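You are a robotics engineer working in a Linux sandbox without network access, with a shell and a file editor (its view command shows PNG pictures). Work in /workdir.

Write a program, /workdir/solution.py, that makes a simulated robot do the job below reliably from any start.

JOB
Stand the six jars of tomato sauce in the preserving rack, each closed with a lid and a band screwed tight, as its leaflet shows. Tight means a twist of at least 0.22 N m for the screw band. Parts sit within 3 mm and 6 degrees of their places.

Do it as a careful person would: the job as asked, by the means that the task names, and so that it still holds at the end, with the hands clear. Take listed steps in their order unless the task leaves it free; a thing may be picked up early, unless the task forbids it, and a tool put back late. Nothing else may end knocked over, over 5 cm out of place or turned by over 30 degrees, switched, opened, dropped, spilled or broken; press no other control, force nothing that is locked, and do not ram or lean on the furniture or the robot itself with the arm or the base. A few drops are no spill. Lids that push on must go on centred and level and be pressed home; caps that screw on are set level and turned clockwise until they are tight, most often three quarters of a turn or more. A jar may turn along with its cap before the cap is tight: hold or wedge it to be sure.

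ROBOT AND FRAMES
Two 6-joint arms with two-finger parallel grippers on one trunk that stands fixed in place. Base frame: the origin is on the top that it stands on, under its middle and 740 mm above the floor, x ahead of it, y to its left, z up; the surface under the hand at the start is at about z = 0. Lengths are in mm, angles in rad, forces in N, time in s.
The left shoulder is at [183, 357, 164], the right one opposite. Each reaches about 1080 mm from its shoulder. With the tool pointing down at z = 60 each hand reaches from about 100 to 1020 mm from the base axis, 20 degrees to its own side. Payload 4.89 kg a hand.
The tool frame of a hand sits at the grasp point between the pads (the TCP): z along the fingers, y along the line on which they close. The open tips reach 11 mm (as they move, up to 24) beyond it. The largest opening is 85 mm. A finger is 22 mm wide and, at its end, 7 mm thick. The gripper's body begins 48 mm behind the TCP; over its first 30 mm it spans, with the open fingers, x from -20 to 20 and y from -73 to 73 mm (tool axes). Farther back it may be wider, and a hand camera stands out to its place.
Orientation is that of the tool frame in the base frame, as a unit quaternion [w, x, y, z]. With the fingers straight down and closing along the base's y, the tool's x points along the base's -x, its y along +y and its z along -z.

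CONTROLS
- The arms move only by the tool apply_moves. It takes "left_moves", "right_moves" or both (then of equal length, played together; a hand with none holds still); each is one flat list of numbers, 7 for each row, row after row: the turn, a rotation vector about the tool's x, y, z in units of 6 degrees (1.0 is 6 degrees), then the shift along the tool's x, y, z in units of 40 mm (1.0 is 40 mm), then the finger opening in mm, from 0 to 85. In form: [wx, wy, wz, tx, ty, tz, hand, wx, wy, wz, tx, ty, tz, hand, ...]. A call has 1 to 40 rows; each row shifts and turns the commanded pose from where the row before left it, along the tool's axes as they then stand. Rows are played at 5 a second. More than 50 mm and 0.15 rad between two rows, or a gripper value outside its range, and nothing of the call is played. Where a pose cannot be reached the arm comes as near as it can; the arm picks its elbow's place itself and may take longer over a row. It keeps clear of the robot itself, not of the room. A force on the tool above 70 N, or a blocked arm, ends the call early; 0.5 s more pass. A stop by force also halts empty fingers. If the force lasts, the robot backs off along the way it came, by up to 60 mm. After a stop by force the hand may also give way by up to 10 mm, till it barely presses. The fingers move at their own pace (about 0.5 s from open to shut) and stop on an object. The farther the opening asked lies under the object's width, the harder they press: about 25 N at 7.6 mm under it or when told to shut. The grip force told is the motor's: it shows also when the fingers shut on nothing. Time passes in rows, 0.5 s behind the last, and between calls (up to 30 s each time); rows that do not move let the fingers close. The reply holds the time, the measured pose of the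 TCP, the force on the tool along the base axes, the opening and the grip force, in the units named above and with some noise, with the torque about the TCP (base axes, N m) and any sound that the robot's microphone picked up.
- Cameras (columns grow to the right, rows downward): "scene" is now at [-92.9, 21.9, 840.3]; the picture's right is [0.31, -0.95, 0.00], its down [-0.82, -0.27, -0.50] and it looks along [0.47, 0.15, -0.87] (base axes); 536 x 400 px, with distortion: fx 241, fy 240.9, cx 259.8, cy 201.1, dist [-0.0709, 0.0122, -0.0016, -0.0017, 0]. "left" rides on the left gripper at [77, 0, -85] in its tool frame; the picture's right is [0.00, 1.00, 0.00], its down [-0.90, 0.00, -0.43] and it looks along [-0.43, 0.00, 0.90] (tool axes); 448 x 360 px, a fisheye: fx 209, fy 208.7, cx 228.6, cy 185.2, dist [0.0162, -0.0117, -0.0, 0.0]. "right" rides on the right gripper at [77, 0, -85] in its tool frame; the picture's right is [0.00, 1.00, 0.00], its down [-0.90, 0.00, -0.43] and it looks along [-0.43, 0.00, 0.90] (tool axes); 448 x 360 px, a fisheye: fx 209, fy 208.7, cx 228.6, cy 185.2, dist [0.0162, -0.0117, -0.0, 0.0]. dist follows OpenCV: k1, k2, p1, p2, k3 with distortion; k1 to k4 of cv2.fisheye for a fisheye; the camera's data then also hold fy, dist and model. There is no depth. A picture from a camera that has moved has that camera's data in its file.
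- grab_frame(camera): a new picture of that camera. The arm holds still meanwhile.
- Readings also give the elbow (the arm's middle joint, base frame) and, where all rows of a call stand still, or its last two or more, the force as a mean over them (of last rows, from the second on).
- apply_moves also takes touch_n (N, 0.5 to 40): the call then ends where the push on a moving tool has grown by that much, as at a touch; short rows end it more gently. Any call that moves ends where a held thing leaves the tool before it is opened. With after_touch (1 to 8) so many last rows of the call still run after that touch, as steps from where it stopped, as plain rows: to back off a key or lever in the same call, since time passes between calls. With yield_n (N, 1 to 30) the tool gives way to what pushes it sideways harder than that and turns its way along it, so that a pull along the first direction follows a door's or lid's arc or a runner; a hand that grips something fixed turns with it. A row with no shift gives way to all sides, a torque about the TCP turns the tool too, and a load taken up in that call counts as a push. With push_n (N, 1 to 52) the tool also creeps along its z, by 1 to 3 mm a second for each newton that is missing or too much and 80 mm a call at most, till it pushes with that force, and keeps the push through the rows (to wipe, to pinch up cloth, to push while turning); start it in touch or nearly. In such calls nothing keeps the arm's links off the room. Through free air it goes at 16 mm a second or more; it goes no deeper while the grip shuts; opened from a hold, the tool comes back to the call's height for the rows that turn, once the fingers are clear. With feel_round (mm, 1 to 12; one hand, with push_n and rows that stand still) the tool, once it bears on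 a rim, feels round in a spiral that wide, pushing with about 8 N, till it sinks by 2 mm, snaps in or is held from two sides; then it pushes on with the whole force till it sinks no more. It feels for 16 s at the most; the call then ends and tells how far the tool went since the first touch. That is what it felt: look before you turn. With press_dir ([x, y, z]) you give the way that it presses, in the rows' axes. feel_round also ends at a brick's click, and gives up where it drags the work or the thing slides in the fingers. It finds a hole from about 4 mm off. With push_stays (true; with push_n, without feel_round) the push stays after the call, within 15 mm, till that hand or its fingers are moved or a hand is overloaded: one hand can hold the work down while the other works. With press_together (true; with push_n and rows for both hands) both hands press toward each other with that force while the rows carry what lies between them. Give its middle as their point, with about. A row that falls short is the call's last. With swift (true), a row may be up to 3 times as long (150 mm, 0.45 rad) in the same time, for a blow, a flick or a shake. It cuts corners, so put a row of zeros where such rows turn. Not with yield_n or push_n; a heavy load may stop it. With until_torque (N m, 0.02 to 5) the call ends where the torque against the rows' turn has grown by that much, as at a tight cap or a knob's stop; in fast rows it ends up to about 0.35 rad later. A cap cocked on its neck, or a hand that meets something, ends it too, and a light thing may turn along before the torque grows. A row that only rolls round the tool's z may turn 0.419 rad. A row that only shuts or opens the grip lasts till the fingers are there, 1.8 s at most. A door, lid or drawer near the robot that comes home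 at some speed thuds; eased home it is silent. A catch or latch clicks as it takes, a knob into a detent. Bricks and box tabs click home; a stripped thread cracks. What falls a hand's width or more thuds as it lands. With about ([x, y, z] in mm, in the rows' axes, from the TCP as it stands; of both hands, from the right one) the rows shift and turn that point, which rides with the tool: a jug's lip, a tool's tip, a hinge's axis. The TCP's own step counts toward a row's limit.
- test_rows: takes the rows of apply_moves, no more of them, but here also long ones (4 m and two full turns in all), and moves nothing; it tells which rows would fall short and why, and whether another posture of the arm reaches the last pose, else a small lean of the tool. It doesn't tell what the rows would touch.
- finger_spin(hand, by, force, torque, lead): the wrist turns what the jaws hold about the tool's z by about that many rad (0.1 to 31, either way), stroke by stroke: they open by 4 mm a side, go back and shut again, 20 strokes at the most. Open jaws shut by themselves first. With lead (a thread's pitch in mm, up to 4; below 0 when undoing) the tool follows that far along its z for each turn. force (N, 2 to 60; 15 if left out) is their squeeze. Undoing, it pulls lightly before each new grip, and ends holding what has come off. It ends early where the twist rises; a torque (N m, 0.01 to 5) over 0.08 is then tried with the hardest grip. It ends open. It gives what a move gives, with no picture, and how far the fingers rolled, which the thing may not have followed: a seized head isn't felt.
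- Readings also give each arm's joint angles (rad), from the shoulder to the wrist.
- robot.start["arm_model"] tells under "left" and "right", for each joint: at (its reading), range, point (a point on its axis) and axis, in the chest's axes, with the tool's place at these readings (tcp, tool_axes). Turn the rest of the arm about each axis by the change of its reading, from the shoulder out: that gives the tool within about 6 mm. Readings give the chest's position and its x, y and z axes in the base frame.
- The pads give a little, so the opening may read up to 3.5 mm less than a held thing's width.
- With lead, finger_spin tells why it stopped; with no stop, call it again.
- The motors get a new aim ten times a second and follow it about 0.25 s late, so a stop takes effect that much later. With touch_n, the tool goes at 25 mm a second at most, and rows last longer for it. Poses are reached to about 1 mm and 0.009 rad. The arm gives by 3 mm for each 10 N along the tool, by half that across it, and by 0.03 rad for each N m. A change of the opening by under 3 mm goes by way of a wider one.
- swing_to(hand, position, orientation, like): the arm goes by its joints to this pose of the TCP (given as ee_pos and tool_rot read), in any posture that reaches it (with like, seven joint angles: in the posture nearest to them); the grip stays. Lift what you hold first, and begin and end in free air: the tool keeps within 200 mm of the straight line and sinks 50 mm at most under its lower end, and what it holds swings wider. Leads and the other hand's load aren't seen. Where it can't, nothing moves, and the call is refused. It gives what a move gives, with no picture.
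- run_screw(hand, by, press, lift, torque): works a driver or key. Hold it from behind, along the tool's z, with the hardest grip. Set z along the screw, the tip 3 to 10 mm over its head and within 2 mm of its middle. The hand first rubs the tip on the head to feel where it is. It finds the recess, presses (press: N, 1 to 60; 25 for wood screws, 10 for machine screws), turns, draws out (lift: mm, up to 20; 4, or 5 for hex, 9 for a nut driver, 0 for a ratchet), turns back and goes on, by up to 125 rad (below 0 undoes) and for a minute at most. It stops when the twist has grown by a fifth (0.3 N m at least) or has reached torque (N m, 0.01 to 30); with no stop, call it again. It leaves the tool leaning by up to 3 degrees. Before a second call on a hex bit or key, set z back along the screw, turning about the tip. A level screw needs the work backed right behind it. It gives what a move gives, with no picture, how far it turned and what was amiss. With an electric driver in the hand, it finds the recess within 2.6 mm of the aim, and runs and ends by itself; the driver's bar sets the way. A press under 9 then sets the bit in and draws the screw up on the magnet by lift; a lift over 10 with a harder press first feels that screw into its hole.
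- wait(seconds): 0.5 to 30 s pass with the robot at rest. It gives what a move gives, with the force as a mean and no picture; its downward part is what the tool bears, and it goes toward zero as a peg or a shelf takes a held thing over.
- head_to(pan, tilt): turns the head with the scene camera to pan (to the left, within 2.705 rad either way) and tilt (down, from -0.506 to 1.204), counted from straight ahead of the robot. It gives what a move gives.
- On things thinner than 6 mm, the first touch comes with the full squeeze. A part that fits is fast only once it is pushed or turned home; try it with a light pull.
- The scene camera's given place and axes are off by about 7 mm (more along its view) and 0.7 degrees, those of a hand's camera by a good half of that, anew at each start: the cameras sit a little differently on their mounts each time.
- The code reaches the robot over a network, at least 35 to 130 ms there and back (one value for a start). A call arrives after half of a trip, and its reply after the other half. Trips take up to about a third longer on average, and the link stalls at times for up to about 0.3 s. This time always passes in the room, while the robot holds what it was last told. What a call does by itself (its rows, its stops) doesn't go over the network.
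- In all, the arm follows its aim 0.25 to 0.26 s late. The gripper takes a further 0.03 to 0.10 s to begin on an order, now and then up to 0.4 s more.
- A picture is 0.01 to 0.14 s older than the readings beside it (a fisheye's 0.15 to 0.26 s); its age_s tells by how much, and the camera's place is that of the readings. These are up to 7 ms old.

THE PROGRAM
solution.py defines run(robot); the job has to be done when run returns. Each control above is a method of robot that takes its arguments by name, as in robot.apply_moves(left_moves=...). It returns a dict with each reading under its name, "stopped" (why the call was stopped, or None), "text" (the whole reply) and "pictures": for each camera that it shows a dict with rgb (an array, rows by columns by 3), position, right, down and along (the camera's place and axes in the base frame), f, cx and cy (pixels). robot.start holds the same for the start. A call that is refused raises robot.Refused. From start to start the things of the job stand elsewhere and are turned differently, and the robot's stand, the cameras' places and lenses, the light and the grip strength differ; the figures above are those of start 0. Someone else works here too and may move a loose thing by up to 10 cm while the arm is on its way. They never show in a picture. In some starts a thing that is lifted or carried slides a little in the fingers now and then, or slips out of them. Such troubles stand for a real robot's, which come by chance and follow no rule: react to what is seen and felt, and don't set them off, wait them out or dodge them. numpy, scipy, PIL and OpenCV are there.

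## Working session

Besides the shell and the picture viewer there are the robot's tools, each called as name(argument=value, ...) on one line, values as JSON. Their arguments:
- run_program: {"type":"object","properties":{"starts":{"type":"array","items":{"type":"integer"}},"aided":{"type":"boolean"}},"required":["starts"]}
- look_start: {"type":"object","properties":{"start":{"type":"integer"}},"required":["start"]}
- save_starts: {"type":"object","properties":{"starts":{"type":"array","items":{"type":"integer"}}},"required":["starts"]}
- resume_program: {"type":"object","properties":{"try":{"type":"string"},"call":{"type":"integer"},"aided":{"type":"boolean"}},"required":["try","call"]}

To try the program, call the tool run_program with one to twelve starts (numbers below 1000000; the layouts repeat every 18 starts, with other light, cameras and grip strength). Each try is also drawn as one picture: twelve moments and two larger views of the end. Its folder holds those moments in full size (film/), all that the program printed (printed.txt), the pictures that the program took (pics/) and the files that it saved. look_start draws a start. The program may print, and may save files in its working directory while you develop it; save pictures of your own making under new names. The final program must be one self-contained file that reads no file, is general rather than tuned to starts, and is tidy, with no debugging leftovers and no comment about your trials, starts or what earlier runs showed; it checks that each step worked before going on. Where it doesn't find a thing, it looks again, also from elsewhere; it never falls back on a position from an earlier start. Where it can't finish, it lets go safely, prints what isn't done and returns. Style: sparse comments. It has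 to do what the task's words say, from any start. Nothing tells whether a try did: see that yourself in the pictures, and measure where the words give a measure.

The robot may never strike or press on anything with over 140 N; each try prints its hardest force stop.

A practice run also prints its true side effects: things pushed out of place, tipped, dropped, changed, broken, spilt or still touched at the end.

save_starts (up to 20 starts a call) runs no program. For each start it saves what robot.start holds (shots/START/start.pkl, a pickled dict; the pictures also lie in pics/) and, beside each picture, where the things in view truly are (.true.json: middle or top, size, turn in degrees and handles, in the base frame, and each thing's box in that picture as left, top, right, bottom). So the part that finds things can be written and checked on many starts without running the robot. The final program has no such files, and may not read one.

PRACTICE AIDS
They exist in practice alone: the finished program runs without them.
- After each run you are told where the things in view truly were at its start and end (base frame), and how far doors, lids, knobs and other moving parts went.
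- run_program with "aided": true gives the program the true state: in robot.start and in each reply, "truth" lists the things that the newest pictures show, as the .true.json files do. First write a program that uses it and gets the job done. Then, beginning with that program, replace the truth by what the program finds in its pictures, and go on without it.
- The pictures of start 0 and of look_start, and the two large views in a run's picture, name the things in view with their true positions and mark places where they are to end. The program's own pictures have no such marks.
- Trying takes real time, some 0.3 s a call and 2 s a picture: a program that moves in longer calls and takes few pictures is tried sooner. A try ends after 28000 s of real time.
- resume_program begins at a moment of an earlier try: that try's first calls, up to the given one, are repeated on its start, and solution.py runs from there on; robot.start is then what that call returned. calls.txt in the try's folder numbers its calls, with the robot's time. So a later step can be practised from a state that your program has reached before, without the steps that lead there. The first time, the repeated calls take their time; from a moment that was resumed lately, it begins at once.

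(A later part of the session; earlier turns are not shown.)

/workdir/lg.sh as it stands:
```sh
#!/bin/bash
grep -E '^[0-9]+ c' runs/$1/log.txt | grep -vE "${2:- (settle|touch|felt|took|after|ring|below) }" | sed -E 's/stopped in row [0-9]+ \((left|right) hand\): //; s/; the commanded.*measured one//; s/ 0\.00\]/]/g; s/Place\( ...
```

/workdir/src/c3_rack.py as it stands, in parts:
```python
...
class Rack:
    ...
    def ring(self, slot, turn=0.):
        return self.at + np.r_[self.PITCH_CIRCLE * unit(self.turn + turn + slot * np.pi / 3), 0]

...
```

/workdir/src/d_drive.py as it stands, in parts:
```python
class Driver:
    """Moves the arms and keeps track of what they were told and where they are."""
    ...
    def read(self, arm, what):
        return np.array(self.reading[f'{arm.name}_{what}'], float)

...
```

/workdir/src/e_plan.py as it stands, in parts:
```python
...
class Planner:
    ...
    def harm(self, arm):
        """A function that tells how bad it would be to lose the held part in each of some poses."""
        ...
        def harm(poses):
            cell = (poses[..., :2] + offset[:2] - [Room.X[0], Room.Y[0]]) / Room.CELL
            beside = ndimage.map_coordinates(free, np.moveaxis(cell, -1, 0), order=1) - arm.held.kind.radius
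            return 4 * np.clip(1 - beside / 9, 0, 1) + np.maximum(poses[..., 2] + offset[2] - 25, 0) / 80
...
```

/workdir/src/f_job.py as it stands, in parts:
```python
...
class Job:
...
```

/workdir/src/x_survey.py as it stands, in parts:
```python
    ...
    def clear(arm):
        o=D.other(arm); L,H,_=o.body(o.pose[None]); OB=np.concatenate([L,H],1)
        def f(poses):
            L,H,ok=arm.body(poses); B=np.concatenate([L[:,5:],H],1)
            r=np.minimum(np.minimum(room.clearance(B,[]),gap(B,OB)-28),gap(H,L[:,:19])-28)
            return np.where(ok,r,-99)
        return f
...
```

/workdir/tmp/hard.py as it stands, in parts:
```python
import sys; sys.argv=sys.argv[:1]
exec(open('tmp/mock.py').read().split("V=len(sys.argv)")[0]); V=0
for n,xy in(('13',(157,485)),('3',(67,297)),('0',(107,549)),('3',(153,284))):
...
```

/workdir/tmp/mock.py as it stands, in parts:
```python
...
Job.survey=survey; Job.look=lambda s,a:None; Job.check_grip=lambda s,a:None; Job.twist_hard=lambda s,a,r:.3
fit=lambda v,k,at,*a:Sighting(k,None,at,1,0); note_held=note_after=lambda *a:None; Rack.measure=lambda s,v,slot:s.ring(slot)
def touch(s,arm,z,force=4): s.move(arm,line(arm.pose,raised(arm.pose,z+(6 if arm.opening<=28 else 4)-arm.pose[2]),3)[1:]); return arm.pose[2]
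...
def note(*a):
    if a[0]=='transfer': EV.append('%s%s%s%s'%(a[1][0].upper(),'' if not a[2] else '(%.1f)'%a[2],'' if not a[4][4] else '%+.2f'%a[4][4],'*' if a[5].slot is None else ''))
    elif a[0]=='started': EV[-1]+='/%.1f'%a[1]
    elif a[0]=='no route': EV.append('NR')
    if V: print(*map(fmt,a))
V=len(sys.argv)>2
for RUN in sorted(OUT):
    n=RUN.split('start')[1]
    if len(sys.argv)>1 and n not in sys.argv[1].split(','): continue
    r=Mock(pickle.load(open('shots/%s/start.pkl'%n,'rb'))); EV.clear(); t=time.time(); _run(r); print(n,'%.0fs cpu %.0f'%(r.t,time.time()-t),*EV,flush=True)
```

```bash
cd /workdir && python3 - <<'E'
s=open('tmp/mock.py').read()
s=s.replace("Rack.measure=lambda s,v,slot:s.ring(slot)","Rack.measure=lambda s,v,slot,**k:s.ring(slot); Job.refine_mounts=lambda *a:None")
s=s.replace("    elif a[0]=='started': EV[-1]+='/%.1f'%a[1]\n","")
s=s.replace("V=len(sys.argv)>2","""V=len(sys.argv)>2
EX=[]; _play=Driver.play; _i=Job.__init__
def ini(s,r): _i(s,r); s.driver.job=s
Job.__init__=ini
def play(s,arm,poses,**o):
    if arm.held and len(poses)>2:
        P=np.vstack([arm.pose,poses]); H=s.job.planner.harm(arm); flat=P[1:]*[1,1,0,1,1]; d=np.linalg.norm(np.diff(P[:,:2],axis=0),axis=1)
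        EX.append((d.sum(),(d*(H(flat)>2)).sum(),len(d),((H(flat)>2)&(d>1)).sum()))
    return _play(s,arm,poses,**o)
Driver.play=play""")
s=s.replace("EV.clear();","EV.clear(); EX.clear();").replace("*EV,flush","np.sum(EX,0).round(),*EV,flush")
open('tmp/mock.py','w').write(s)
E
(timeout 560 python3 tmp/mock.py 0,2,5,7,9,11,13 > tmp/o1.txt 2>&1 & timeout 560 python3 tmp/mock.py 1,3,6,8,10,12,14,16,17 > tmp/o2.txt 2>&1; wait); cat tmp/o1.txt tmp/o2.txt | grep -v 'All six' | cut -c1-220
```

```text
0 507s cpu 16 [8170. 1729.  776.   96.] L L L L L+0.65 L+0.65 L L L L L L+0.25 L L L L L L
2 547s cpu 22 [7232. 1434.  772.   79.] R R R R R L+0.45 L L L L R R+0.25 R R R R R-0.25* R R-0.45* R
5 536s cpu 26 [7774. 2378.  803.  126.] L L L L L NR L+0.45 L L L L L L+0.45 L L L L R(-0.9) R-0.65* L
11 526s cpu 18 [7949. 1776.  785.   94.] R R L L L L+0.65 L L L L L L+0.45 L L L L L L-0.45* L
13 513s cpu 17 [6768. 1585.  732.   85.] L L L L L+0.65 L+0.95* L L L L L L L L L L L L L
7 541s cpu 23 [7672. 1658.  790.   90.] R L L L L L-0.25 L L L L L L-0.25 L L L L L L-0.65* NR R
9 536s cpu 20 [7031. 1564.  740.   84.] R R R L L L+0.45 L L L L L L L L L L(-0.9) L+0.45* L L+0.45* L
1 569s cpu 36 [8459. 1948.  792.  100.] L L L NR L L-0.25 L+0.25 L L L L L-0.25 L+0.25 L L L L L* R(-0.9) L* R(-0.9)
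10 511s cpu 14 [6675. 1434.  720.   78.] R R R R L+0.25 L+0.45 L L L L L R-0.45 R R R L L L
14 544s cpu 20 [7513. 1426.  772.   77.] R R L L+0.25 L+0.45 L+0.25 L L L L L R R R L L L+0.25* L L-0.45* L
16 543s cpu 17 [6995. 1532.  770.   82.] R R R R R L L L L L R R-0.45 R R R R R(-0.9) R-0.45* R
17 552s cpu 21 [7097. 1399.  807.   79.] R R R L L+0.25 L+0.25 L L L L L R R L L L(-0.9) L-0.25* L L+0.25* L
3 532s cpu 19 [7330. 1503.  766.   84.] R R L L+0.25 L+0.65 R(-0.9)-0.65 R R R R R+0.25 R+0.25 R R R R L(-0.9) L+0.25* L
6 533s cpu 20 [6925. 1509.  724.   78.] R R R R R L+0.65 L L L R R R+0.25 R R R L L+0.25* L L+0.45* L
8 523s cpu 19 [8735. 1920.  786.  103.] R R R L L L-0.45 L L L L L L-0.45 L L L L L L+0.25* L
```

run_program(starts=[19,21,22,24,26,27,28,29,30,31,32,33], aided=true)

```text
start 19: the program ran to its end; ended at 280 s after 211 calls; force stops 0; side effects: none; picture: runs/020_start19/film.png
truly, at the start (base frame, mm): preserving rack middle [187.0, 215.0, 52.0], turned 35.0 degrees; sauce jar middle [275.0, 441.0, 35.0], turned -90.0 degrees; jar lid middle [381.0, 239.0, 8.0], turned -155.0 degrees; sauce jar middle [322.0, 559.0, 35.0], turned -32.0 degrees; jar lid middle [399.0, -145.0, 8.0], turned -96.0 degrees; sauce jar middle [407.0, 97.0, 35.0], turned 10.0 degrees; jar lid middle [499.0, 106.0, 8.0], turned -156.0 degrees; sauce jar middle [231.0, 606.0, 35.0], turned 178.0 degrees; jar lid middle [281.0, 5.0, 8.0], turned -54.0 degrees; sauce jar middle [224.0, 520.0, 35.0], turned -114.0 degrees; jar lid middle [501.0, 246.0, 8.0], turned 6.0 degrees; sauce jar middle [618.0, 557.0, 35.0], turned -8.0 degrees; jar lid middle [405.0, 19.0, 8.0], turned -38.0 degrees; screw band middle [411.0, 341.0, 11.0], turned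 154.0 degrees; screw band middle [371.0, 668.0, 11.0], turned -47.0 degrees; screw band middle [519.0, 545.0, 11.0], turned -123.0 degrees
truly, at the end (base frame, mm): preserving rack middle [188.0, 216.0, 52.0], turned 35.0 degrees; sauce jar middle [275.0, 441.0, 35.0], turned -90.0 degrees; jar lid middle [381.0, 239.0, 8.0], turned -155.0 degrees; sauce jar middle [195.0, 147.0, 39.0], turned -117.0 degrees; jar lid middle [399.0, -145.0, 8.0], turned -96.0 degrees; sauce jar middle [243.0, 257.0, 39.0], turned 16.0 degrees; jar lid middle [499.0, 106.0, 8.0], turned -156.0 degrees; sauce jar middle [231.0, 606.0, 35.0], turned 178.0 degrees; jar lid middle [281.0, 5.0, 8.0], turned -54.0 degrees; sauce jar middle [224.0, 520.0, 35.0], turned -114.0 degrees; jar lid middle [501.0, 246.0, 8.0], turned 6.0 degrees; sauce jar middle [618.0, 557.0, 35.0], turned -8.0 degrees; jar lid middle [405.0, 19.0, 8.0], turned -38.0 degrees; screw band middle [411.0, 341.0, 11.0], turned 154.0 degrees; screw band middle [371.0, 668.0, 11.0], turned -47.0 degrees; screw band middle [519.0, 545.0, 11.0], turned -123.0 degrees
a jar is no longer where it was; looking again
a jar is no longer where it was; looking again
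a jar is no longer where it was; looking again
a jar is no longer where it was; looking again
Giving up: no further step succeeds
Not done: 4 jars not fitted, 6 lids not fitted, 6 bands not fitted, 6 bands not tight

start 21: the program ran to its end; ended at 393 s after 300 calls; force stops 0; side effects: none; picture: runs/020_start21/film.png
truly, at the start (base frame, mm): preserving rack middle [305.0, -11.0, 52.0], turned -100.0 degrees; sauce jar middle [144.0, 168.0, 35.0], turned 156.0 degrees; jar lid middle [76.0, -97.0, 8.0], turned 150.0 degrees; sauce jar middle [68.0, 298.0, 35.0], turned 46.0 degrees; jar lid middle [278.0, -182.0, 8.0], turned -116.0 degrees; sauce jar middle [435.0, 444.0, 35.0], turned -115.0 degrees; jar lid middle [368.0, -167.0, 8.0], turned -84.0 degrees; sauce jar middle [155.0, 285.0, 35.0], turned -17.0 degrees; jar lid middle [78.0, -204.0, 8.0], turned 165.0 degrees; sauce jar middle [414.0, 179.0, 35.0], turned 8.0 degrees; jar lid middle [271.0, -364.0, 8.0], turned -54.0 degrees; sauce jar middle [444.0, 265.0, 35.0], turned -174.0 degrees; jar lid middle [358.0, -241.0, 8.0], turned -105.0 degrees; screw band middle [270.0, 419.0, 11.0], turned -149.0 degrees; screw band middle [309.0, 222.0, 11.0], turned -176.0 degrees; screw band middle [533.0, 281.0, 11.0], turned 132.0 degrees
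truly, at the end (base frame, mm): preserving rack middle [305.0, -11.0, 52.0], turned -100.0 degrees; sauce jar middle [252.0, 33.0, 39.0], turned 25.0 degrees; jar lid middle [76.0, -97.0, 8.0], turned 150.0 degrees; sauce jar middle [68.0, 298.0, 35.0], turned 46.0 degrees; jar lid middle [278.0, -182.0, 8.0], turned -116.0 degrees; sauce jar middle [293.0, -79.0, 39.0], turned 129.0 degrees; jar lid middle [368.0, -167.0, 8.0], turned -84.0 degrees; sauce jar middle [357.0, -54.0, 39.0], turned -12.0 degrees; jar lid middle [78.0, -204.0, 8.0], turned 165.0 degrees; sauce jar middle [318.0, 57.0, 39.0], turned 28.0 degrees; jar lid middle [271.0, -364.0, 8.0], turned -54.0 degrees; sauce jar middle [370.0, 13.0, 39.0], turned 132.0 degrees; jar lid middle [358.0, -241.0, 8.0], turned -105.0 degrees; screw band middle [270.0, 419.0, 11.0], turned -149.0 degrees; screw band middle [309.0, 222.0, 11.0], turned -176.0 degrees; screw band middle [533.0, 281.0, 11.0], turned 132.0 degrees
the right arm was stopped: right hand out of reach, approached as far as the arm can; looking again
a jar is no longer where it was; looking again
the right arm was stopped: right hand out of reach, approached as far as the arm can; looking again
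the right arm was stopped: right hand out of reach, approached as far as the arm can; looking again
Giving up: no further step succeeds
Not done: 1 jars not fitted, 6 lids not fitted, 6 bands not fitted, 6 bands not tight

start 22: the program ran to its end; ended at 1018 s after 771 calls; force stops 0; side effects: none; picture: runs/020_start22/film.png
truly, at the start (base frame, mm): preserving rack middle [272.0, 79.0, 52.0], turned -95.0 degrees; sauce jar middle [216.0, 250.0, 35.0], turned -67.0 degrees; jar lid middle [469.0, -209.0, 8.0], turned -90.0 degrees; sauce jar middle [346.0, 256.0, 35.0], turned -59.0 degrees; jar lid middle [233.0, -76.0, 8.0], turned -55.0 degrees; sauce jar middle [428.0, 223.0, 35.0], turned 3.0 degrees; jar lid middle [308.0, -74.0, 8.0], turned 108.0 degrees; sauce jar middle [310.0, 386.0, 35.0], turned -173.0 degrees; jar lid middle [127.0, -200.0, 8.0], turned 149.0 degrees; sauce jar middle [504.0, 383.0, 35.0], turned 103.0 degrees; jar lid middle [296.0, -270.0, 8.0], turned 111.0 degrees; sauce jar middle [422.0, 338.0, 35.0], turned -77.0 degrees; jar lid middle [420.0, -91.0, 8.0], turned 154.0 degrees; screw band middle [213.0, 434.0, 11.0], turned 104.0 degrees; screw band middle [106.0, 278.0, 11.0], turned 102.0 degrees; screw band middle [340.0, 510.0, 11.0], turned -39.0 degrees
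truly, at the end (base frame, mm): preserving rack middle [274.0, 80.0, 52.0], turned -98.0 degrees; sauce jar middle [265.0, 12.0, 39.0], turned 75.0 degrees; jar lid middle [336.0, 105.0, 76.0], turned -82.0 degrees; sauce jar middle [283.0, 149.0, 39.0], turned -7.0 degrees; jar lid middle [211.0, 52.0, 76.0], turned 103.0 degrees; sauce jar middle [336.0, 106.0, 39.0], turned -17.0 degrees; jar lid middle [284.0, 150.0, 76.0], turned 100.0 degrees; sauce jar middle [327.0, 37.0, 39.0], turned -52.0 degrees; jar lid middle [219.0, 122.0, 76.0], turned 172.0 degrees; sauce jar middle [211.0, 53.0, 39.0], turned -25.0 degrees; jar lid middle [266.0, 11.0, 76.0], turned -17.0 degrees; sauce jar middle [220.0, 122.0, 39.0], turned 68.0 degrees; jar lid middle [326.0, 36.0, 75.0], turned 18.0 degrees; screw band middle [213.0, 434.0, 11.0], turned 104.0 degrees; screw band middle [106.0, 278.0, 11.0], turned 102.0 degrees; screw band middle [340.0, 510.0, 11.0], turned -39.0 degrees
a jar is no longer where it was; looking again
the lid is not held as it should be; looking again
the right arm was stopped: stopped in row 3 (right hand): the held thing left the tool; the commanded pose is now the measured one; looking again
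the right arm was stopped: stopped in row 3 (right hand): the held thing left the tool; the commanded pose is now the measured one; looking again
the right arm was stopped: stopped in row 3 (right hand): the held thing left the tool; the commanded pose is now the measured one; looking again
the right arm was stopped: stopped in row 3 (right hand): the held thing left the tool; the commanded pose is now the measured one; looking again
Giving up: no further step succeeds
Not done: 5 bands not fitted, 6 bands not tight

start 24: the program ran to its end; ended at 1422 s after 1098 calls; force stops 0; side effects: none; picture: runs/020_start24/film.png
truly, at the start (base frame, mm): preserving rack middle [383.0, -65.0, 52.0], turned -94.0 degrees; sauce jar middle [345.0, 209.0, 35.0], turned 89.0 degrees; jar lid middle [91.0, -135.0, 8.0], turned -121.0 degrees; sauce jar middle [259.0, 87.0, 35.0], turned -5.0 degrees; jar lid middle [527.0, -386.0, 8.0], turned -69.0 degrees; sauce jar middle [135.0, 238.0, 35.0], turned 139.0 degrees; jar lid middle [400.0, -217.0, 8.0], turned -102.0 degrees; sauce jar middle [141.0, 138.0, 35.0], turned -83.0 degrees; jar lid middle [147.0, -240.0, 8.0], turned -30.0 degrees; sauce jar middle [438.0, 276.0, 35.0], turned 93.0 degrees; jar lid middle [454.0, -293.0, 8.0], turned -21.0 degrees; sauce jar middle [443.0, 120.0, 35.0], turned 68.0 degrees; jar lid middle [352.0, -368.0, 8.0], turned -133.0 degrees; screw band middle [246.0, 385.0, 11.0], turned -88.0 degrees; screw band middle [227.0, 208.0, 11.0], turned 7.0 degrees; screw band middle [586.0, 299.0, 11.0], turned -124.0 degrees
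truly, at the end (base frame, mm): preserving rack middle [387.0, -62.0, 52.0], turned -94.0 degrees; sauce jar middle [447.0, -33.0, 39.0], turned 26.0 degrees; jar lid middle [329.0, -26.0, 76.0], turned -94.0 degrees; sauce jar middle [329.0, -25.0, 39.0], turned 111.0 degrees; jar lid middle [446.0, -34.0, 76.0], turned -41.0 degrees; sauce jar middle [442.0, -100.0, 39.0], turned 61.0 degrees; jar lid middle [385.0, -129.0, 76.0], turned -138.0 degrees; sauce jar middle [327.0, -92.0, 39.0], turned 18.0 degrees; jar lid middle [391.0, 4.0, 75.0], turned 134.0 degrees; sauce jar middle [384.0, -129.0, 39.0], turned -31.0 degrees; jar lid middle [442.0, -100.0, 75.0], turned -66.0 degrees; sauce jar middle [391.0, 5.0, 39.0], turned -94.0 degrees; jar lid middle [328.0, -91.0, 76.0], turned 130.0 degrees; screw band middle [246.0, 385.0, 11.0], turned -88.0 degrees; screw band middle [391.0, 5.0, 74.0], turned 34.0 degrees; screw band middle [586.0, 299.0, 11.0], turned -124.0 degrees
the lid is not held as it should be; looking again
the right arm was stopped: stopped in row 1 (right hand): the held thing left the tool; the commanded pose is now the measured one; looking again
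the right arm was stopped: stopped in row 3 (right hand): the held thing left the tool; the commanded pose is now the measured one; looking again
a band does not get tight; looking again
the right arm was stopped: stopped in row 3 (right hand): the held thing left the tool; the commanded pose is now the measured one; looking again
the right arm was stopped: stopped in row 1 (right hand): the held thing left the tool; the commanded pose is now the measured one; looking again
Giving up: no further step succeeds
Not done: 4 bands not fitted, 5 bands not tight

start 26: the program ran to its end; ended at 958 s after 713 calls; force stops 4, the hardest at 85 N; side effects: cn jar0 is still touched; cn band2 is still touched; picture: runs/020_start26/film.png
truly, at the start (base frame, mm): preserving rack middle [224.0, 170.0, 52.0], turned 23.0 degrees; sauce jar middle [444.0, 313.0, 35.0], turned -23.0 degrees; jar lid middle [277.0, -4.0, 8.0], turned -79.0 degrees; sauce jar middle [392.0, 495.0, 35.0], turned 178.0 degrees; jar lid middle [351.0, -8.0, 8.0], turned 93.0 degrees; sauce jar middle [198.0, 369.0, 35.0], turned 39.0 degrees; jar lid middle [178.0, -202.0, 8.0], turned 16.0 degrees; sauce jar middle [453.0, 174.0, 35.0], turned 59.0 degrees; jar lid middle [267.0, -121.0, 8.0], turned -64.0 degrees; sauce jar middle [347.0, 397.0, 35.0], turned 61.0 degrees; jar lid middle [327.0, -222.0, 8.0], turned 112.0 degrees; sauce jar middle [530.0, 401.0, 35.0], turned -89.0 degrees; jar lid middle [617.0, -158.0, 8.0], turned -167.0 degrees; screw band middle [584.0, 531.0, 11.0], turned 44.0 degrees; screw band middle [186.0, 587.0, 11.0], turned -125.0 degrees; screw band middle [478.0, 584.0, 11.0], turned 148.0 degrees
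truly, at the end (base frame, mm): preserving rack middle [226.0, 169.0, 52.0], turned 19.0 degrees; sauce jar middle [298.0, 306.0, 35.0], turned 42.0 degrees; jar lid middle [276.0, 126.0, 75.0], turned -140.0 degrees; sauce jar middle [174.0, 212.0, 39.0], turned -44.0 degrees; jar lid middle [298.0, 307.0, 72.0], turned -132.0 degrees; sauce jar middle [162.0, 147.0, 39.0], turned -90.0 degrees; jar lid middle [174.0, 212.0, 76.0], turned 169.0 degrees; sauce jar middle [289.0, 190.0, 39.0], turned -89.0 degrees; jar lid middle [162.0, 147.0, 76.0], turned -171.0 degrees; sauce jar middle [213.0, 104.0, 39.0], turned -143.0 degrees; jar lid middle [214.0, 103.0, 75.0], turned 27.0 degrees; sauce jar middle [276.0, 125.0, 39.0], turned -134.0 degrees; jar lid middle [290.0, 189.0, 75.0], turned 114.0 degrees; screw band middle [584.0, 531.0, 11.0], turned 44.0 degrees; screw band middle [186.0, 587.0, 11.0], turned -125.0 degrees; screw band middle [299.0, 307.0, 76.0], turned 116.0 degrees
a jar is no longer where it was; looking again
a jar is no longer where it was; looking again
a jar is no longer where it was; looking again
the left arm was stopped: stopped in row 3 (left hand): the held thing left the tool; the commanded pose is now the measured one; looking again
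the band does not go into its place; looking again
the left arm was stopped: stopped in row 2 (left hand): the force on the tool passed its limit at 70 N (the readings are from after the stop); the commanded pose is now the measured one; looking again
the left arm was stopped: stopped in row 2 (left hand): the force on the tool passed its limit at 84 N (the readings are from after the stop); the commanded pose is now the measured one; looking again
the left arm was stopped: stopped in row 2 (left hand): the force on the tool passed its limit at 85 N (the readings are from after the stop); the commanded pose is now the measured one; looking again
Giving up: no further step succeeds
Giving up: the left arm was stopped: stopped in row 2 (left hand): the force on the tool passed its limit at 81 N (the readings are from after the stop); the commanded pose is now the measured one
Not done: 3 bands not fitted, 3 bands not tight

start 27: the program ran to its end; ended at 143 s after 124 calls; force stops 4, the hardest at 81 N; side effects: cn jar5 is still touched; picture: runs/020_start27/film.png
truly, at the start (base frame, mm): preserving rack middle [335.0, 36.0, 52.0], turned -95.0 degrees; sauce jar middle [371.0, 474.0, 35.0], turned 111.0 degrees; jar lid middle [315.0, -155.0, 8.0], turned 87.0 degrees; sauce jar middle [312.0, 236.0, 35.0], turned -1.0 degrees; jar lid middle [169.0, 4.0, 8.0], turned 174.0 degrees; sauce jar middle [454.0, 190.0, 35.0], turned -88.0 degrees; jar lid middle [147.0, -69.0, 8.0], turned 73.0 degrees; sauce jar middle [129.0, 262.0, 35.0], turned -81.0 degrees; jar lid middle [269.0, -296.0, 8.0], turned 152.0 degrees; sauce jar middle [590.0, 370.0, 35.0], turned -59.0 degrees; jar lid middle [207.0, -175.0, 8.0], turned 65.0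 degrees; sauce jar middle [426.0, 285.0, 35.0], turned -142.0 degrees; jar lid middle [393.0, -189.0, 8.0], turned 93.0 degrees; screw band middle [232.0, 454.0, 11.0], turned 84.0 degrees; screw band middle [214.0, 357.0, 11.0], turned -31.0 degrees; screw band middle [335.0, 389.0, 11.0], turned -92.0 degrees
truly, at the end (base frame, mm): preserving rack middle [335.0, 36.0, 52.0], turned -95.0 degrees; sauce jar middle [371.0, 474.0, 35.0], turned 111.0 degrees; jar lid middle [315.0, -155.0, 8.0], turned 87.0 degrees; sauce jar middle [341.0, 104.0, 39.0], turned 10.0 degrees; jar lid middle [169.0, 4.0, 8.0], turned 174.0 degrees; sauce jar middle [398.0, 64.0, 39.0], turned -62.0 degrees; jar lid middle [147.0, -69.0, 8.0], turned 73.0 degrees; sauce jar middle [129.0, 262.0, 35.0], turned -81.0 degrees; jar lid middle [269.0, -296.0, 8.0], turned 152.0 degrees; sauce jar middle [590.0, 370.0, 35.0], turned -59.0 degrees; jar lid middle [207.0, -175.0, 8.0], turned 65.0 degrees; sauce jar middle [212.0, 159.0, 35.0], turned -122.0 degrees; jar lid middle [393.0, -189.0, 8.0], turned 93.0 degrees; screw band middle [232.0, 454.0, 11.0], turned 84.0 degrees; screw band middle [214.0, 357.0, 11.0], turned -31.0 degrees; screw band middle [335.0, 389.0, 11.0], turned -92.0 degrees
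the jar is not held as it should be; looking again
the right arm was stopped: stopped in row 2 (right hand): the force on the tool passed its limit at 73 N (the readings are from after the stop); the commanded pose is now the measured one; looking again
the right arm was stopped: stopped in row 2 (right hand): the force on the tool passed its limit at 71 N (the readings are from after the stop); the commanded pose is now the measured one; looking again
the right arm was stopped: stopped in row 2 (right hand): the force on the tool passed its limit at 72 N (the readings are from after the stop); the commanded pose is now the measured one; looking again
Giving up: no further step succeeds
Giving up: the right arm was stopped: stopped in row 2 (right hand): the force on the tool passed its limit at 81 N (the readings are from after the stop); the commanded pose is now the measured one
Not done: 4 jars not fitted, 6 lids not fitted, 6 bands not fitted, 6 bands not tight

start 28: the program ran to its end; ended at 1044 s after 801 calls; force stops 0; side effects: none; picture: runs/020_start28/film.png
truly, at the start (base frame, mm): preserving rack middle [333.0, 50.0, 52.0], turned -97.0 degrees; sauce jar middle [137.0, 220.0, 35.0], turned -60.0 degrees; jar lid middle [496.0, -129.0, 8.0], turned 171.0 degrees; sauce jar middle [237.0, 387.0, 35.0], turned -163.0 degrees; jar lid middle [345.0, -109.0, 8.0], turned -96.0 degrees; sauce jar middle [476.0, 217.0, 35.0], turned -90.0 degrees; jar lid middle [422.0, -137.0, 8.0], turned -93.0 degrees; sauce jar middle [223.0, 243.0, 35.0], turned -76.0 degrees; jar lid middle [151.0, -309.0, 8.0], turned 180.0 degrees; sauce jar middle [345.0, 282.0, 35.0], turned -39.0 degrees; jar lid middle [276.0, -126.0, 8.0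], turned -100.0 degrees; sauce jar middle [466.0, 310.0, 35.0], turned -156.0 degrees; jar lid middle [379.0, -219.0, 8.0], turned -133.0 degrees; screw band middle [361.0, 370.0, 11.0], turned -117.0 degrees; screw band middle [346.0, 477.0, 11.0], turned 165.0 degrees; screw band middle [504.0, 393.0, 11.0], turned 109.0 degrees
truly, at the end (base frame, mm): preserving rack middle [336.0, 50.0, 52.0], turned -101.0 degrees; sauce jar middle [388.0, 5.0, 39.0], turned -40.0 degrees; jar lid middle [398.0, 71.0, 76.0], turned -169.0 degrees; sauce jar middle [271.0, 27.0, 39.0], turned 68.0 degrees; jar lid middle [323.0, -17.0, 76.0], turned -135.0 degrees; sauce jar middle [399.0, 71.0, 39.0], turned -116.0 degrees; jar lid middle [388.0, 5.0, 76.0], turned -117.0 degrees; sauce jar middle [348.0, 117.0, 39.0], turned 95.0 degrees; jar lid middle [348.0, 117.0, 76.0], turned -9.0 degrees; sauce jar middle [284.0, 94.0, 39.0], turned -135.0 degrees; jar lid middle [270.0, 27.0, 76.0], turned 101.0 degrees; sauce jar middle [323.0, -17.0, 39.0], turned 75.0 degrees; jar lid middle [283.0, 94.0, 75.0], turned 177.0 degrees; screw band middle [361.0, 370.0, 11.0], turned -117.0 degrees; screw band middle [346.0, 477.0, 11.0], turned 165.0 degrees; screw band middle [504.0, 393.0, 11.0], turned 109.0 degrees
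a band does not get tight; looking again
the right arm was stopped: stopped in row 3 (right hand): the held thing left the tool; the commanded pose is now the measured one; looking again
the right arm was stopped: stopped in row 3 (right hand): the held thing left the tool; the commanded pose is now the measured one; looking again
the right arm was stopped: stopped in row 3 (right hand): the held thing left the tool; the commanded pose is now the measured one; looking again
Giving up: no further step succeeds
Not done: 5 bands not fitted, 6 bands not tight

start 29: the program ran to its end; ended at 1110 s after 836 calls; force stops 0; side effects: none; picture: runs/020_start29/film.png
truly, at the start (base frame, mm): preserving rack middle [390.0, 60.0, 52.0], turned -89.0 degrees; sauce jar middle [171.0, 219.0, 35.0], turned 63.0 degrees; jar lid middle [309.0, -95.0, 8.0], turned -1.0 degrees; sauce jar middle [213.0, 437.0, 35.0], turned -88.0 degrees; jar lid middle [210.0, -319.0, 8.0], turned -64.0 degrees; sauce jar middle [618.0, 391.0, 35.0], turned -173.0 degrees; jar lid middle [561.0, -278.0, 8.0], turned -152.0 degrees; sauce jar middle [311.0, 472.0, 35.0], turned 171.0 degrees; jar lid middle [458.0, -285.0, 8.0], turned 15.0 degrees; sauce jar middle [443.0, 257.0, 35.0], turned 66.0 degrees; jar lid middle [207.0, -144.0, 8.0], turned -112.0 degrees; sauce jar middle [375.0, 383.0, 35.0], turned -11.0 degrees; jar lid middle [297.0, -194.0, 8.0], turned 167.0 degrees; screw band middle [186.0, 327.0, 11.0], turned -88.0 degrees; screw band middle [483.0, 355.0, 11.0], turned -17.0 degrees; screw band middle [502.0, 486.0, 11.0], turned 52.0 degrees
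truly, at the end (base frame, mm): preserving rack middle [392.0, 61.0, 52.0], turned -88.0 degrees; sauce jar middle [334.0, 94.0, 39.0], turned 171.0 degrees; jar lid middle [393.0, -7.0, 75.0], turned -32.0 degrees; sauce jar middle [393.0, -7.0, 39.0], turned -176.0 degrees; jar lid middle [334.0, 95.0, 76.0], turned -32.0 degrees; sauce jar middle [453.0, 28.0, 39.0], turned 112.0 degrees; jar lid middle [389.0, 130.0, 76.0], turned 0.0 degrees; sauce jar middle [335.0, 24.0, 39.0], turned 22.0 degrees; jar lid middle [454.0, 28.0, 76.0], turned 31.0 degrees; sauce jar middle [390.0, 130.0, 39.0], turned 98.0 degrees; jar lid middle [335.0, 24.0, 76.0], turned 175.0 degrees; sauce jar middle [451.0, 97.0, 39.0], turned -84.0 degrees; jar lid middle [451.0, 97.0, 76.0], turned -102.0 degrees; screw band middle [186.0, 327.0, 11.0], turned -88.0 degrees; screw band middle [483.0, 355.0, 11.0], turned -17.0 degrees; screw band middle [502.0, 486.0, 11.0], turned 52.0 degrees
a jar is no longer where it was; looking again
a jar is no longer where it was; looking again
the left arm was stopped: stopped in row 3 (left hand): the held thing left the tool; the commanded pose is now the measured one; looking again
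the right arm was stopped: stopped in row 1 (right hand): the held thing left the tool; the commanded pose is now the measured one; looking again
the right arm was stopped: stopped in row 3 (right hand): the held thing left the tool; the commanded pose is now the measured one; looking again
the right arm was stopped: stopped in row 3 (right hand): the held thing left the tool; the commanded pose is now the measured one; looking again
Giving up: no further step succeeds
Not done: 5 bands not fitted, 6 bands not tight

start 30: the program ran to its end; ended at 1372 s after 990 calls; force stops 0; side effects: none; picture: runs/020_start30/film.png
truly, at the start (base frame, mm): preserving rack middle [311.0, 36.0, 52.0], turned -99.0 degrees; sauce jar middle [218.0, 204.0, 35.0], turned -65.0 degrees; jar lid middle [234.0, -331.0, 8.0], turned 46.0 degrees; sauce jar middle [85.0, 271.0, 35.0], turned 145.0 degrees; jar lid middle [147.0, -130.0, 8.0], turned 154.0 degrees; sauce jar middle [415.0, 401.0, 35.0], turned 134.0 degrees; jar lid middle [299.0, -117.0, 8.0], turned -92.0 degrees; sauce jar middle [299.0, 498.0, 35.0], turned 177.0 degrees; jar lid middle [567.0, -244.0, 8.0], turned 129.0 degrees; sauce jar middle [324.0, 217.0, 35.0], turned 157.0 degrees; jar lid middle [274.0, -257.0, 8.0], turned -80.0 degrees; sauce jar middle [399.0, 298.0, 35.0], turned 81.0 degrees; jar lid middle [529.0, -172.0, 8.0], turned 84.0 degrees; screw band middle [257.0, 337.0, 11.0], turned 12.0 degrees; screw band middle [97.0, 218.0, 11.0], turned -65.0 degrees; screw band middle [435.0, 492.0, 11.0], turned -37.0 degrees
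truly, at the end (base frame, mm): preserving rack middle [315.0, 32.0, 52.0], turned -103.0 degrees; sauce jar middle [265.0, 78.0, 39.0], turned -19.0 degrees; jar lid middle [329.0, 99.0, 76.0], turned 3.0 degrees; sauce jar middle [249.0, 12.0, 39.0], turned -128.0 degrees; jar lid middle [249.0, 12.0, 75.0], turned 88.0 degrees; sauce jar middle [299.0, -35.0, 39.0], turned 46.0 degrees; jar lid middle [299.0, -36.0, 76.0], turned 90.0 degrees; sauce jar middle [366.0, -15.0, 39.0], turned 61.0 degrees; jar lid middle [264.0, 77.0, 76.0], turned -154.0 degrees; sauce jar middle [329.0, 99.0, 39.0], turned 159.0 degrees; jar lid middle [365.0, -15.0, 75.0], turned -107.0 degrees; sauce jar middle [380.0, 51.0, 39.0], turned 6.0 degrees; jar lid middle [379.0, 50.0, 76.0], turned 131.0 degrees; screw band middle [257.0, 337.0, 11.0], turned 12.0 degrees; screw band middle [97.0, 218.0, 11.0], turned -65.0 degrees; screw band middle [435.0, 492.0, 11.0], turned -37.0 degrees
a jar is no longer where it was; looking again
no place in the rack is found for the jar; looking again
the right arm was stopped: stopped in row 3 (right hand): the held thing left the tool; the commanded pose is now the measured one; looking again
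the right arm was stopped: stopped in row 3 (right hand): the held thing left the tool; the commanded pose is now the measured one; looking again
a band does not get tight; looking again
the right arm was stopped: stopped in row 3 (right hand): the held thing left the tool; the commanded pose is now the measured one; looking again
Giving up: no further step succeeds
Not done: 4 bands not fitted, 5 bands not tight

start 31: the program ran to its end; ended at 1123 s after 865 calls; force stops 0; side effects: none; picture: runs/020_start31/film.png
truly, at the start (base frame, mm): preserving rack middle [367.0, 249.0, 52.0], turned -94.0 degrees; sauce jar middle [194.0, 344.0, 35.0], turned -98.0 degrees; jar lid middle [190.0, -24.0, 8.0], turned -15.0 degrees; sauce jar middle [312.0, 426.0, 35.0], turned -53.0 degrees; jar lid middle [232.0, 73.0, 8.0], turned -78.0 degrees; sauce jar middle [312.0, 554.0, 35.0], turned -73.0 degrees; jar lid middle [449.0, 87.0, 8.0], turned -90.0 degrees; sauce jar middle [476.0, 413.0, 35.0], turned -177.0 degrees; jar lid middle [576.0, -35.0, 8.0], turned 133.0 degrees; sauce jar middle [158.0, 486.0, 35.0], turned -24.0 degrees; jar lid middle [104.0, -65.0, 8.0], turned 178.0 degrees; sauce jar middle [443.0, 523.0, 35.0], turned -62.0 degrees; jar lid middle [466.0, 17.0, 8.0], turned 105.0 degrees; screw band middle [482.0, 644.0, 11.0], turned 7.0 degrees; screw band middle [387.0, 649.0, 11.0], turned 3.0 degrees; screw band middle [536.0, 563.0, 11.0], turned 158.0 degrees
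truly, at the end (base frame, mm): preserving rack middle [367.0, 251.0, 52.0], turned -97.0 degrees; sauce jar middle [420.0, 210.0, 39.0], turned -7.0 degrees; jar lid middle [375.0, 318.0, 76.0], turned 128.0 degrees; sauce jar middle [375.0, 319.0, 39.0], turned 63.0 degrees; jar lid middle [305.0, 226.0, 76.0], turned 170.0 degrees; sauce jar middle [306.0, 226.0, 39.0], turned -140.0 degrees; jar lid middle [420.0, 211.0, 75.0], turned -7.0 degrees; sauce jar middle [429.0, 278.0, 39.0], turned -150.0 degrees; jar lid middle [428.0, 278.0, 76.0], turned -174.0 degrees; sauce jar middle [313.0, 292.0, 39.0], turned 149.0 degrees; jar lid middle [312.0, 292.0, 76.0], turned -129.0 degrees; sauce jar middle [360.0, 184.0, 39.0], turned -171.0 degrees; jar lid middle [361.0, 184.0, 76.0], turned 37.0 degrees; screw band middle [482.0, 644.0, 11.0], turned 7.0 degrees; screw band middle [387.0, 649.0, 11.0], turned 3.0 degrees; screw band middle [536.0, 563.0, 11.0], turned 158.0 degrees
a band does not get tight; looking again
the right arm was stopped: stopped in row 3 (right hand): the held thing left the tool; the commanded pose is now the measured one; looking again
the right arm was stopped: stopped in row 3 (right hand): the held thing left the tool; the commanded pose is now the measured one; looking again
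the right arm was stopped: stopped in row 3 (right hand): the held thing left the tool; the commanded pose is now the measured one; looking again
Giving up: no further step succeeds
Not done: 5 bands not fitted, 6 bands not tight

start 32: the program ran to its end; ended at 2541 s after 1935 calls; force stops 2, the hardest at 70 N; side effects: none; picture: runs/020_start32/film.png
truly, at the start (base frame, mm): preserving rack middle [284.0, 142.0, 52.0], turned -94.0 degrees; sauce jar middle [238.0, 472.0, 35.0], turned -10.0 degrees; jar lid middle [234.0, -109.0, 8.0], turned 178.0 degrees; sauce jar middle [474.0, 383.0, 35.0], turned -36.0 degrees; jar lid middle [84.0, 149.0, 8.0], turned 76.0 degrees; sauce jar middle [72.0, 247.0, 35.0], turned 5.0 degrees; jar lid middle [393.0, -25.0, 8.0], turned -176.0 degrees; sauce jar middle [207.0, 305.0, 35.0], turned 121.0 degrees; jar lid middle [286.0, -21.0, 8.0], turned -89.0 degrees; sauce jar middle [358.0, 313.0, 35.0], turned 94.0 degrees; jar lid middle [373.0, -105.0, 8.0], turned 166.0 degrees; sauce jar middle [373.0, 391.0, 35.0], turned -85.0 degrees; jar lid middle [91.0, -126.0, 8.0], turned 10.0 degrees; screw band middle [347.0, 525.0, 11.0], turned 14.0 degrees; screw band middle [175.0, 580.0, 11.0], turned -121.0 degrees; screw band middle [530.0, 508.0, 11.0], turned 51.0 degrees
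truly, at the end (base frame, mm): preserving rack middle [291.0, 149.0, 52.0], turned -96.0 degrees; sauce jar middle [285.0, 82.0, 39.0], turned -91.0 degrees; jar lid middle [285.0, 83.0, 76.0], turned 139.0 degrees; sauce jar middle [345.0, 107.0, 39.0], turned 31.0 degrees; jar lid middle [227.0, 120.0, 75.0], turned 55.0 degrees; sauce jar middle [228.0, 120.0, 39.0], turned 79.0 degrees; jar lid middle [352.0, 178.0, 75.0], turned 125.0 degrees; sauce jar middle [237.0, 188.0, 39.0], turned -18.0 degrees; jar lid middle [344.0, 107.0, 75.0], turned 68.0 degrees; sauce jar middle [297.0, 217.0, 39.0], turned 52.0 degrees; jar lid middle [237.0, 189.0, 75.0], turned -107.0 degrees; sauce jar middle [353.0, 178.0, 39.0], turned 83.0 degrees; jar lid middle [297.0, 217.0, 75.0], turned -19.0 degrees; screw band middle [353.0, 178.0, 74.0], turned 32.0 degrees; screw band middle [228.0, 120.0, 74.0], turned -83.0 degrees; screw band middle [237.0, 188.0, 74.0], turned -63.0 degrees
the right arm was stopped: stopped in row 3 (right hand): the held thing left the tool; the commanded pose is now the measured one; looking again
the right arm was stopped: stopped in row 3 (right hand): the held thing left the tool; the commanded pose is now the measured one; looking again
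the right arm was stopped: stopped in row 3 (right hand): the held thing left the tool; the commanded pose is now the measured one; looking again
a band does not get tight; looking again
the right arm was stopped: stopped in row 3 (right hand): the held thing left the tool; the commanded pose is now the measured one; looking again
the right arm was stopped: stopped in row 3 (right hand): the held thing left the tool; the commanded pose is now the measured one; looking again
a band does not get tight; looking again
a band does not get tight; looking again
the right arm was stopped: stopped in row 3 (right hand): the held thing left the tool; the commanded pose is now the measured one; looking again
the right arm was stopped: stopped in row 3 (right hand): the held thing left the tool; the commanded pose is now the measured one; looking again
Giving up: no further step succeeds
Not done: 1 bands not fitted, 2 bands not tight

start 33: the program ran to its end; ended at 1222 s after 896 calls; force stops 1, the hardest at 70 N; side effects: none; picture: runs/020_start33/film.png
truly, at the start (base frame, mm): preserving rack middle [377.0, 50.0, 52.0], turned -98.0 degrees; sauce jar middle [322.0, 409.0, 35.0], turned -162.0 degrees; jar lid middle [391.0, -118.0, 8.0], turned 124.0 degrees; sauce jar middle [352.0, 318.0, 35.0], turned -66.0 degrees; jar lid middle [481.0, -169.0, 8.0], turned 169.0 degrees; sauce jar middle [447.0, 230.0, 35.0], turned -126.0 degrees; jar lid middle [254.0, -199.0, 8.0], turned -19.0 degrees; sauce jar middle [197.0, 188.0, 35.0], turned -17.0 degrees; jar lid middle [137.0, 73.0, 8.0], turned -138.0 degrees; sauce jar middle [312.0, 232.0, 35.0], turned -96.0 degrees; jar lid middle [371.0, -214.0, 8.0], turned -61.0 degrees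; sauce jar middle [145.0, 304.0, 35.0], turned -50.0 degrees; jar lid middle [260.0, -313.0, 8.0], turned 70.0 degrees; screw band middle [201.0, 436.0, 11.0], turned -103.0 degrees; screw band middle [404.0, 406.0, 11.0], turned -5.0 degrees; screw band middle [581.0, 417.0, 11.0], turned 89.0 degrees
truly, at the end (base frame, mm): preserving rack middle [379.0, 52.0, 52.0], turned -98.0 degrees; sauce jar middle [317.0, 29.0, 39.0], turned 102.0 degrees; jar lid middle [432.0, 9.0, 75.0], turned -153.0 degrees; sauce jar middle [441.0, 76.0, 39.0], turned -133.0 degrees; jar lid middle [440.0, 76.0, 76.0], turned -131.0 degrees; sauce jar middle [389.0, 121.0, 39.0], turned -130.0 degrees; jar lid middle [317.0, 29.0, 75.0], turned -162.0 degrees; sauce jar middle [371.0, -15.0, 39.0], turned -71.0 degrees; jar lid middle [324.0, 93.0, 76.0], turned -89.0 degrees; sauce jar middle [325.0, 93.0, 39.0], turned 15.0 degrees; jar lid middle [372.0, -14.0, 76.0], turned 126.0 degrees; sauce jar middle [431.0, 9.0, 39.0], turned 67.0 degrees; jar lid middle [390.0, 121.0, 75.0], turned 5.0 degrees; screw band middle [201.0, 436.0, 11.0], turned -103.0 degrees; screw band middle [389.0, 121.0, 74.0], turned -141.0 degrees; screw band middle [581.0, 417.0, 11.0], turned 89.0 degrees
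the lid does not go into its place; looking again
the left arm was stopped: stopped in row 8 (left hand): the held thing left the tool; the commanded pose is now the measured one; looking again
the right arm was stopped: stopped in row 3 (right hand): the held thing left the tool; the commanded pose is now the measured one; looking again
the right arm was stopped: stopped in row 3 (right hand): the held thing left the tool; the commanded pose is now the measured one; looking again
the right arm was stopped: stopped in row 3 (right hand): the held thing left the tool; the commanded pose is now the measured one; looking again
the right arm was stopped: stopped in row 3 (right hand): the held thing left the tool; the commanded pose is now the measured one; looking again
the right arm was stopped: stopped in row 3 (right hand): the held thing left the tool; the commanded pose is now the measured one; looking again
Giving up: no further step succeeds
Not done: 3 bands not fitted, 4 bands not tight
```

```bash
cd /workdir && ./lg.sh 020_start28 " (settle|after|measure|touch|survey|locate) " | awk '/started/{f=1} f' | head -48 | cut -c1-135
```

```text
478 c372 p33 started [282.40 91.10 101.60 0.09 0.01] 88.5 [2.10 -0.30 7.00] [-0.07 0.02 0.05]
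486 c378 p34 band seen 2 ([0.50 -0.70] [0.09 0.48])
490 c382 p34 band top 89.2 5.8 [-0.49 0.32]
495 c383 p34 ran 7 [282.10 91.50 108.90] [0.40 -0.30 6.50] [-0.04 0.07 -0.01]
502 c388 p35 band seen 2 ([-0.50 -0.20] [0.59 0.28])
506 c391 p35 band top 85.5 5.8 [-0.29 -0.58]
507 c392 p35 twist 18 0 [-0.11 0.14] [-2.30 -0.90 16.60] [281.70 90.10 108.90] 29 None
509 c393 p35 twist 35 0 [-0.25 0.18 -0.02] [-2.80 -2.70 33.40] [282.10 90.80 108.80] 29.7 None
510 c394 p35 twist 52 0 [-0.30 0.22] [-4.10 -4.20 52.70] [282.10 91.10 108.50] 30.4 None
512 c395 p35 twist 52 0.3 [-0.26 0.21] [-3.10 -3.10 50.90] [282.20 91.00 108.30] 30.8 None
514 c396 p35 twist 52 0.3 [-0.23 0.22 0.07] [-2.70 -3.10 51.00] [281.60 90.90 108.10] 30.8 None
515 c397 p35 twist 52 0.3 [-0.03 0.18 0.14] [-3.00 -1.70 53.10] [281.10 90.80 107.80] 31.2 None
517 c398 p35 twist 52 0.3 [-0.02 0.12 0.27] [-1.00 -1.70 53.00] [281.00 90.90 107.60] 31.2 None
518 c399 p35 twist 52 0 [-0.01 0.09 0.05] [-1.60 1.10 51.80] [281.00 90.70 107.60] 31.6 None
520 c400 p35 twist 52 0.5 [-0.07 0.02 0.33] [-1.70 1.60 52.90] [281.10 91.00 107.60] 31.4 None
522 c401 p35 STOPPED the held thing left the tool
527 c406 p36 band seen 2 ([1.60 -0.30] [2.19 -0.02])
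532 c411 p36 band top 85.1 5.8 [0.31 -0.48]
534 c412 p36 twist 18 0 [0.00 0.11] [-2.00 -1.30 19.30] [284.00 90.10 108.20] 28.6 None
535 c413 p36 twist 35 0 [-0.15 0.04 0.03] [-3.10 -2.40 35.50] [284.00 91.10 107.90] 29.7 None
537 c414 p36 twist 52 0 [-0.29 0.10 0.04] [-3.60 -4.50 52.60] [284.00 91.40 107.60] 30.3 None
538 c415 p36 twist 52 0.3 [-0.20 0.14 0.24] [-2.20 -1.20 54.00] [284.20 91.30 107.50] 30.8 None
540 c416 p36 twist 52 0 [-0.09 0.14 0.08] [0.30 -1.60 50.30] [284.10 91.20 107.60] 30.8 None
542 c417 p36 twist 52 0.5 [-0.05 0.16 0.29] [-4.50 -2.50 51.20] [283.30 90.60 107.60] 30.8 None
544 c418 p36 STOPPED the held thing left the tool
549 c423 p37 band seen 2 ([-0.50 -0.70] [1.69 -0.72])
552 c426 p37 band top 85 5.8 [1.11 -0.58]
554 c427 p37 twist 18 0 [-0.09 0.01 0.02] [-0.70 -3.70 17.40] [284.00 89.70 108.10] 28.8 None
556 c428 p37 twist 35 0 [-0.19 0.01 -0.03] [-3.00 -2.40 31.20] [284.70 90.30 108.30] 29.8 None
557 c429 p37 twist 52 0 [-0.27 0.10 0.04] [-2.80 -4.40 51.40] [284.80 90.30 107.90] 30.7 None
559 c430 p37 twist 52 0.3 [0.02 0.16 0.29] [-2.00 -2.20 54.30] [284.80 90.20 107.80] 30.7 None
560 c431 p37 twist 52 0 [0.05 0.15 0.12] [0.70 -2.20 51.20] [284.70 90.20 107.90] 30.7 None
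562 c432 p37 twist 52 0.5 [-0.13 0.12 0.40] [-5.50 -2.90 54.10] [283.40 90.00 107.80] 31.2 None
564 c433 p37 STOPPED the held thing left the tool
569 c438 p38 band seen 2 ([0.50 2.10] [1.19 -1.62])
571 c440 p38 band top 85 5.8 [-0.19 1.02]
573 c441 p38 twist 18 0 [-0.14 -0.02 -0.02] [-0.50 -1.80 18.60] [283.50 92.90 108.10] 28.9 None
574 c442 p38 twist 35 0 [-0.26 0.00 0.03] [-3.30 -5.60 34.90] [283.90 93.20 108.00] 29.4 None
576 c443 p38 twist 52 0 [-0.29 0.08 -0.02] [-3.30 -6.20 50.40] [284.00 93.30 107.70] 30.7 None
577 c444 p38 twist 52 0.3 [-0.28 0.07 0.30] [-3.30 -6.00 50.90] [283.70 93.10 107.70] 30.7 None
579 c445 p38 twist 52 0 [-0.01 0.12 0.13] [-0.30 -2.20 51.00] [283.70 92.30 107.60] 30.7 None
582 c446 p38 twist 52 0.5 [0.01 0.08 0.21] [-3.40 -1.00 51.00] [283.10 91.90 107.60] 31.2 None
583 c447 p38 STOPPED the held thing left the tool
588 c452 p39 band seen 2 ([-0.70 -1.20] [0.49 -1.82])
593 c457 p39 band top 85.1 5.8 [0.51 1.02]
595 c458 p39 twist 18 0 [-0.09 0.05 0.02] [0.10 -2.10 18.80] [283.30 91.30 108.30] 28.7 None
596 c459 p39 twist 35 0 [-0.26 0.05 0.01] [-1.70 -4.70 33.00] [283.50 91.70 108.10] 29.3 None
598 c460 p39 twist 52 0 [-0.25 0.15 -0.02] [-2.20 -4.30 51.80] [283.60 91.60 107.70] 30.9 None
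```

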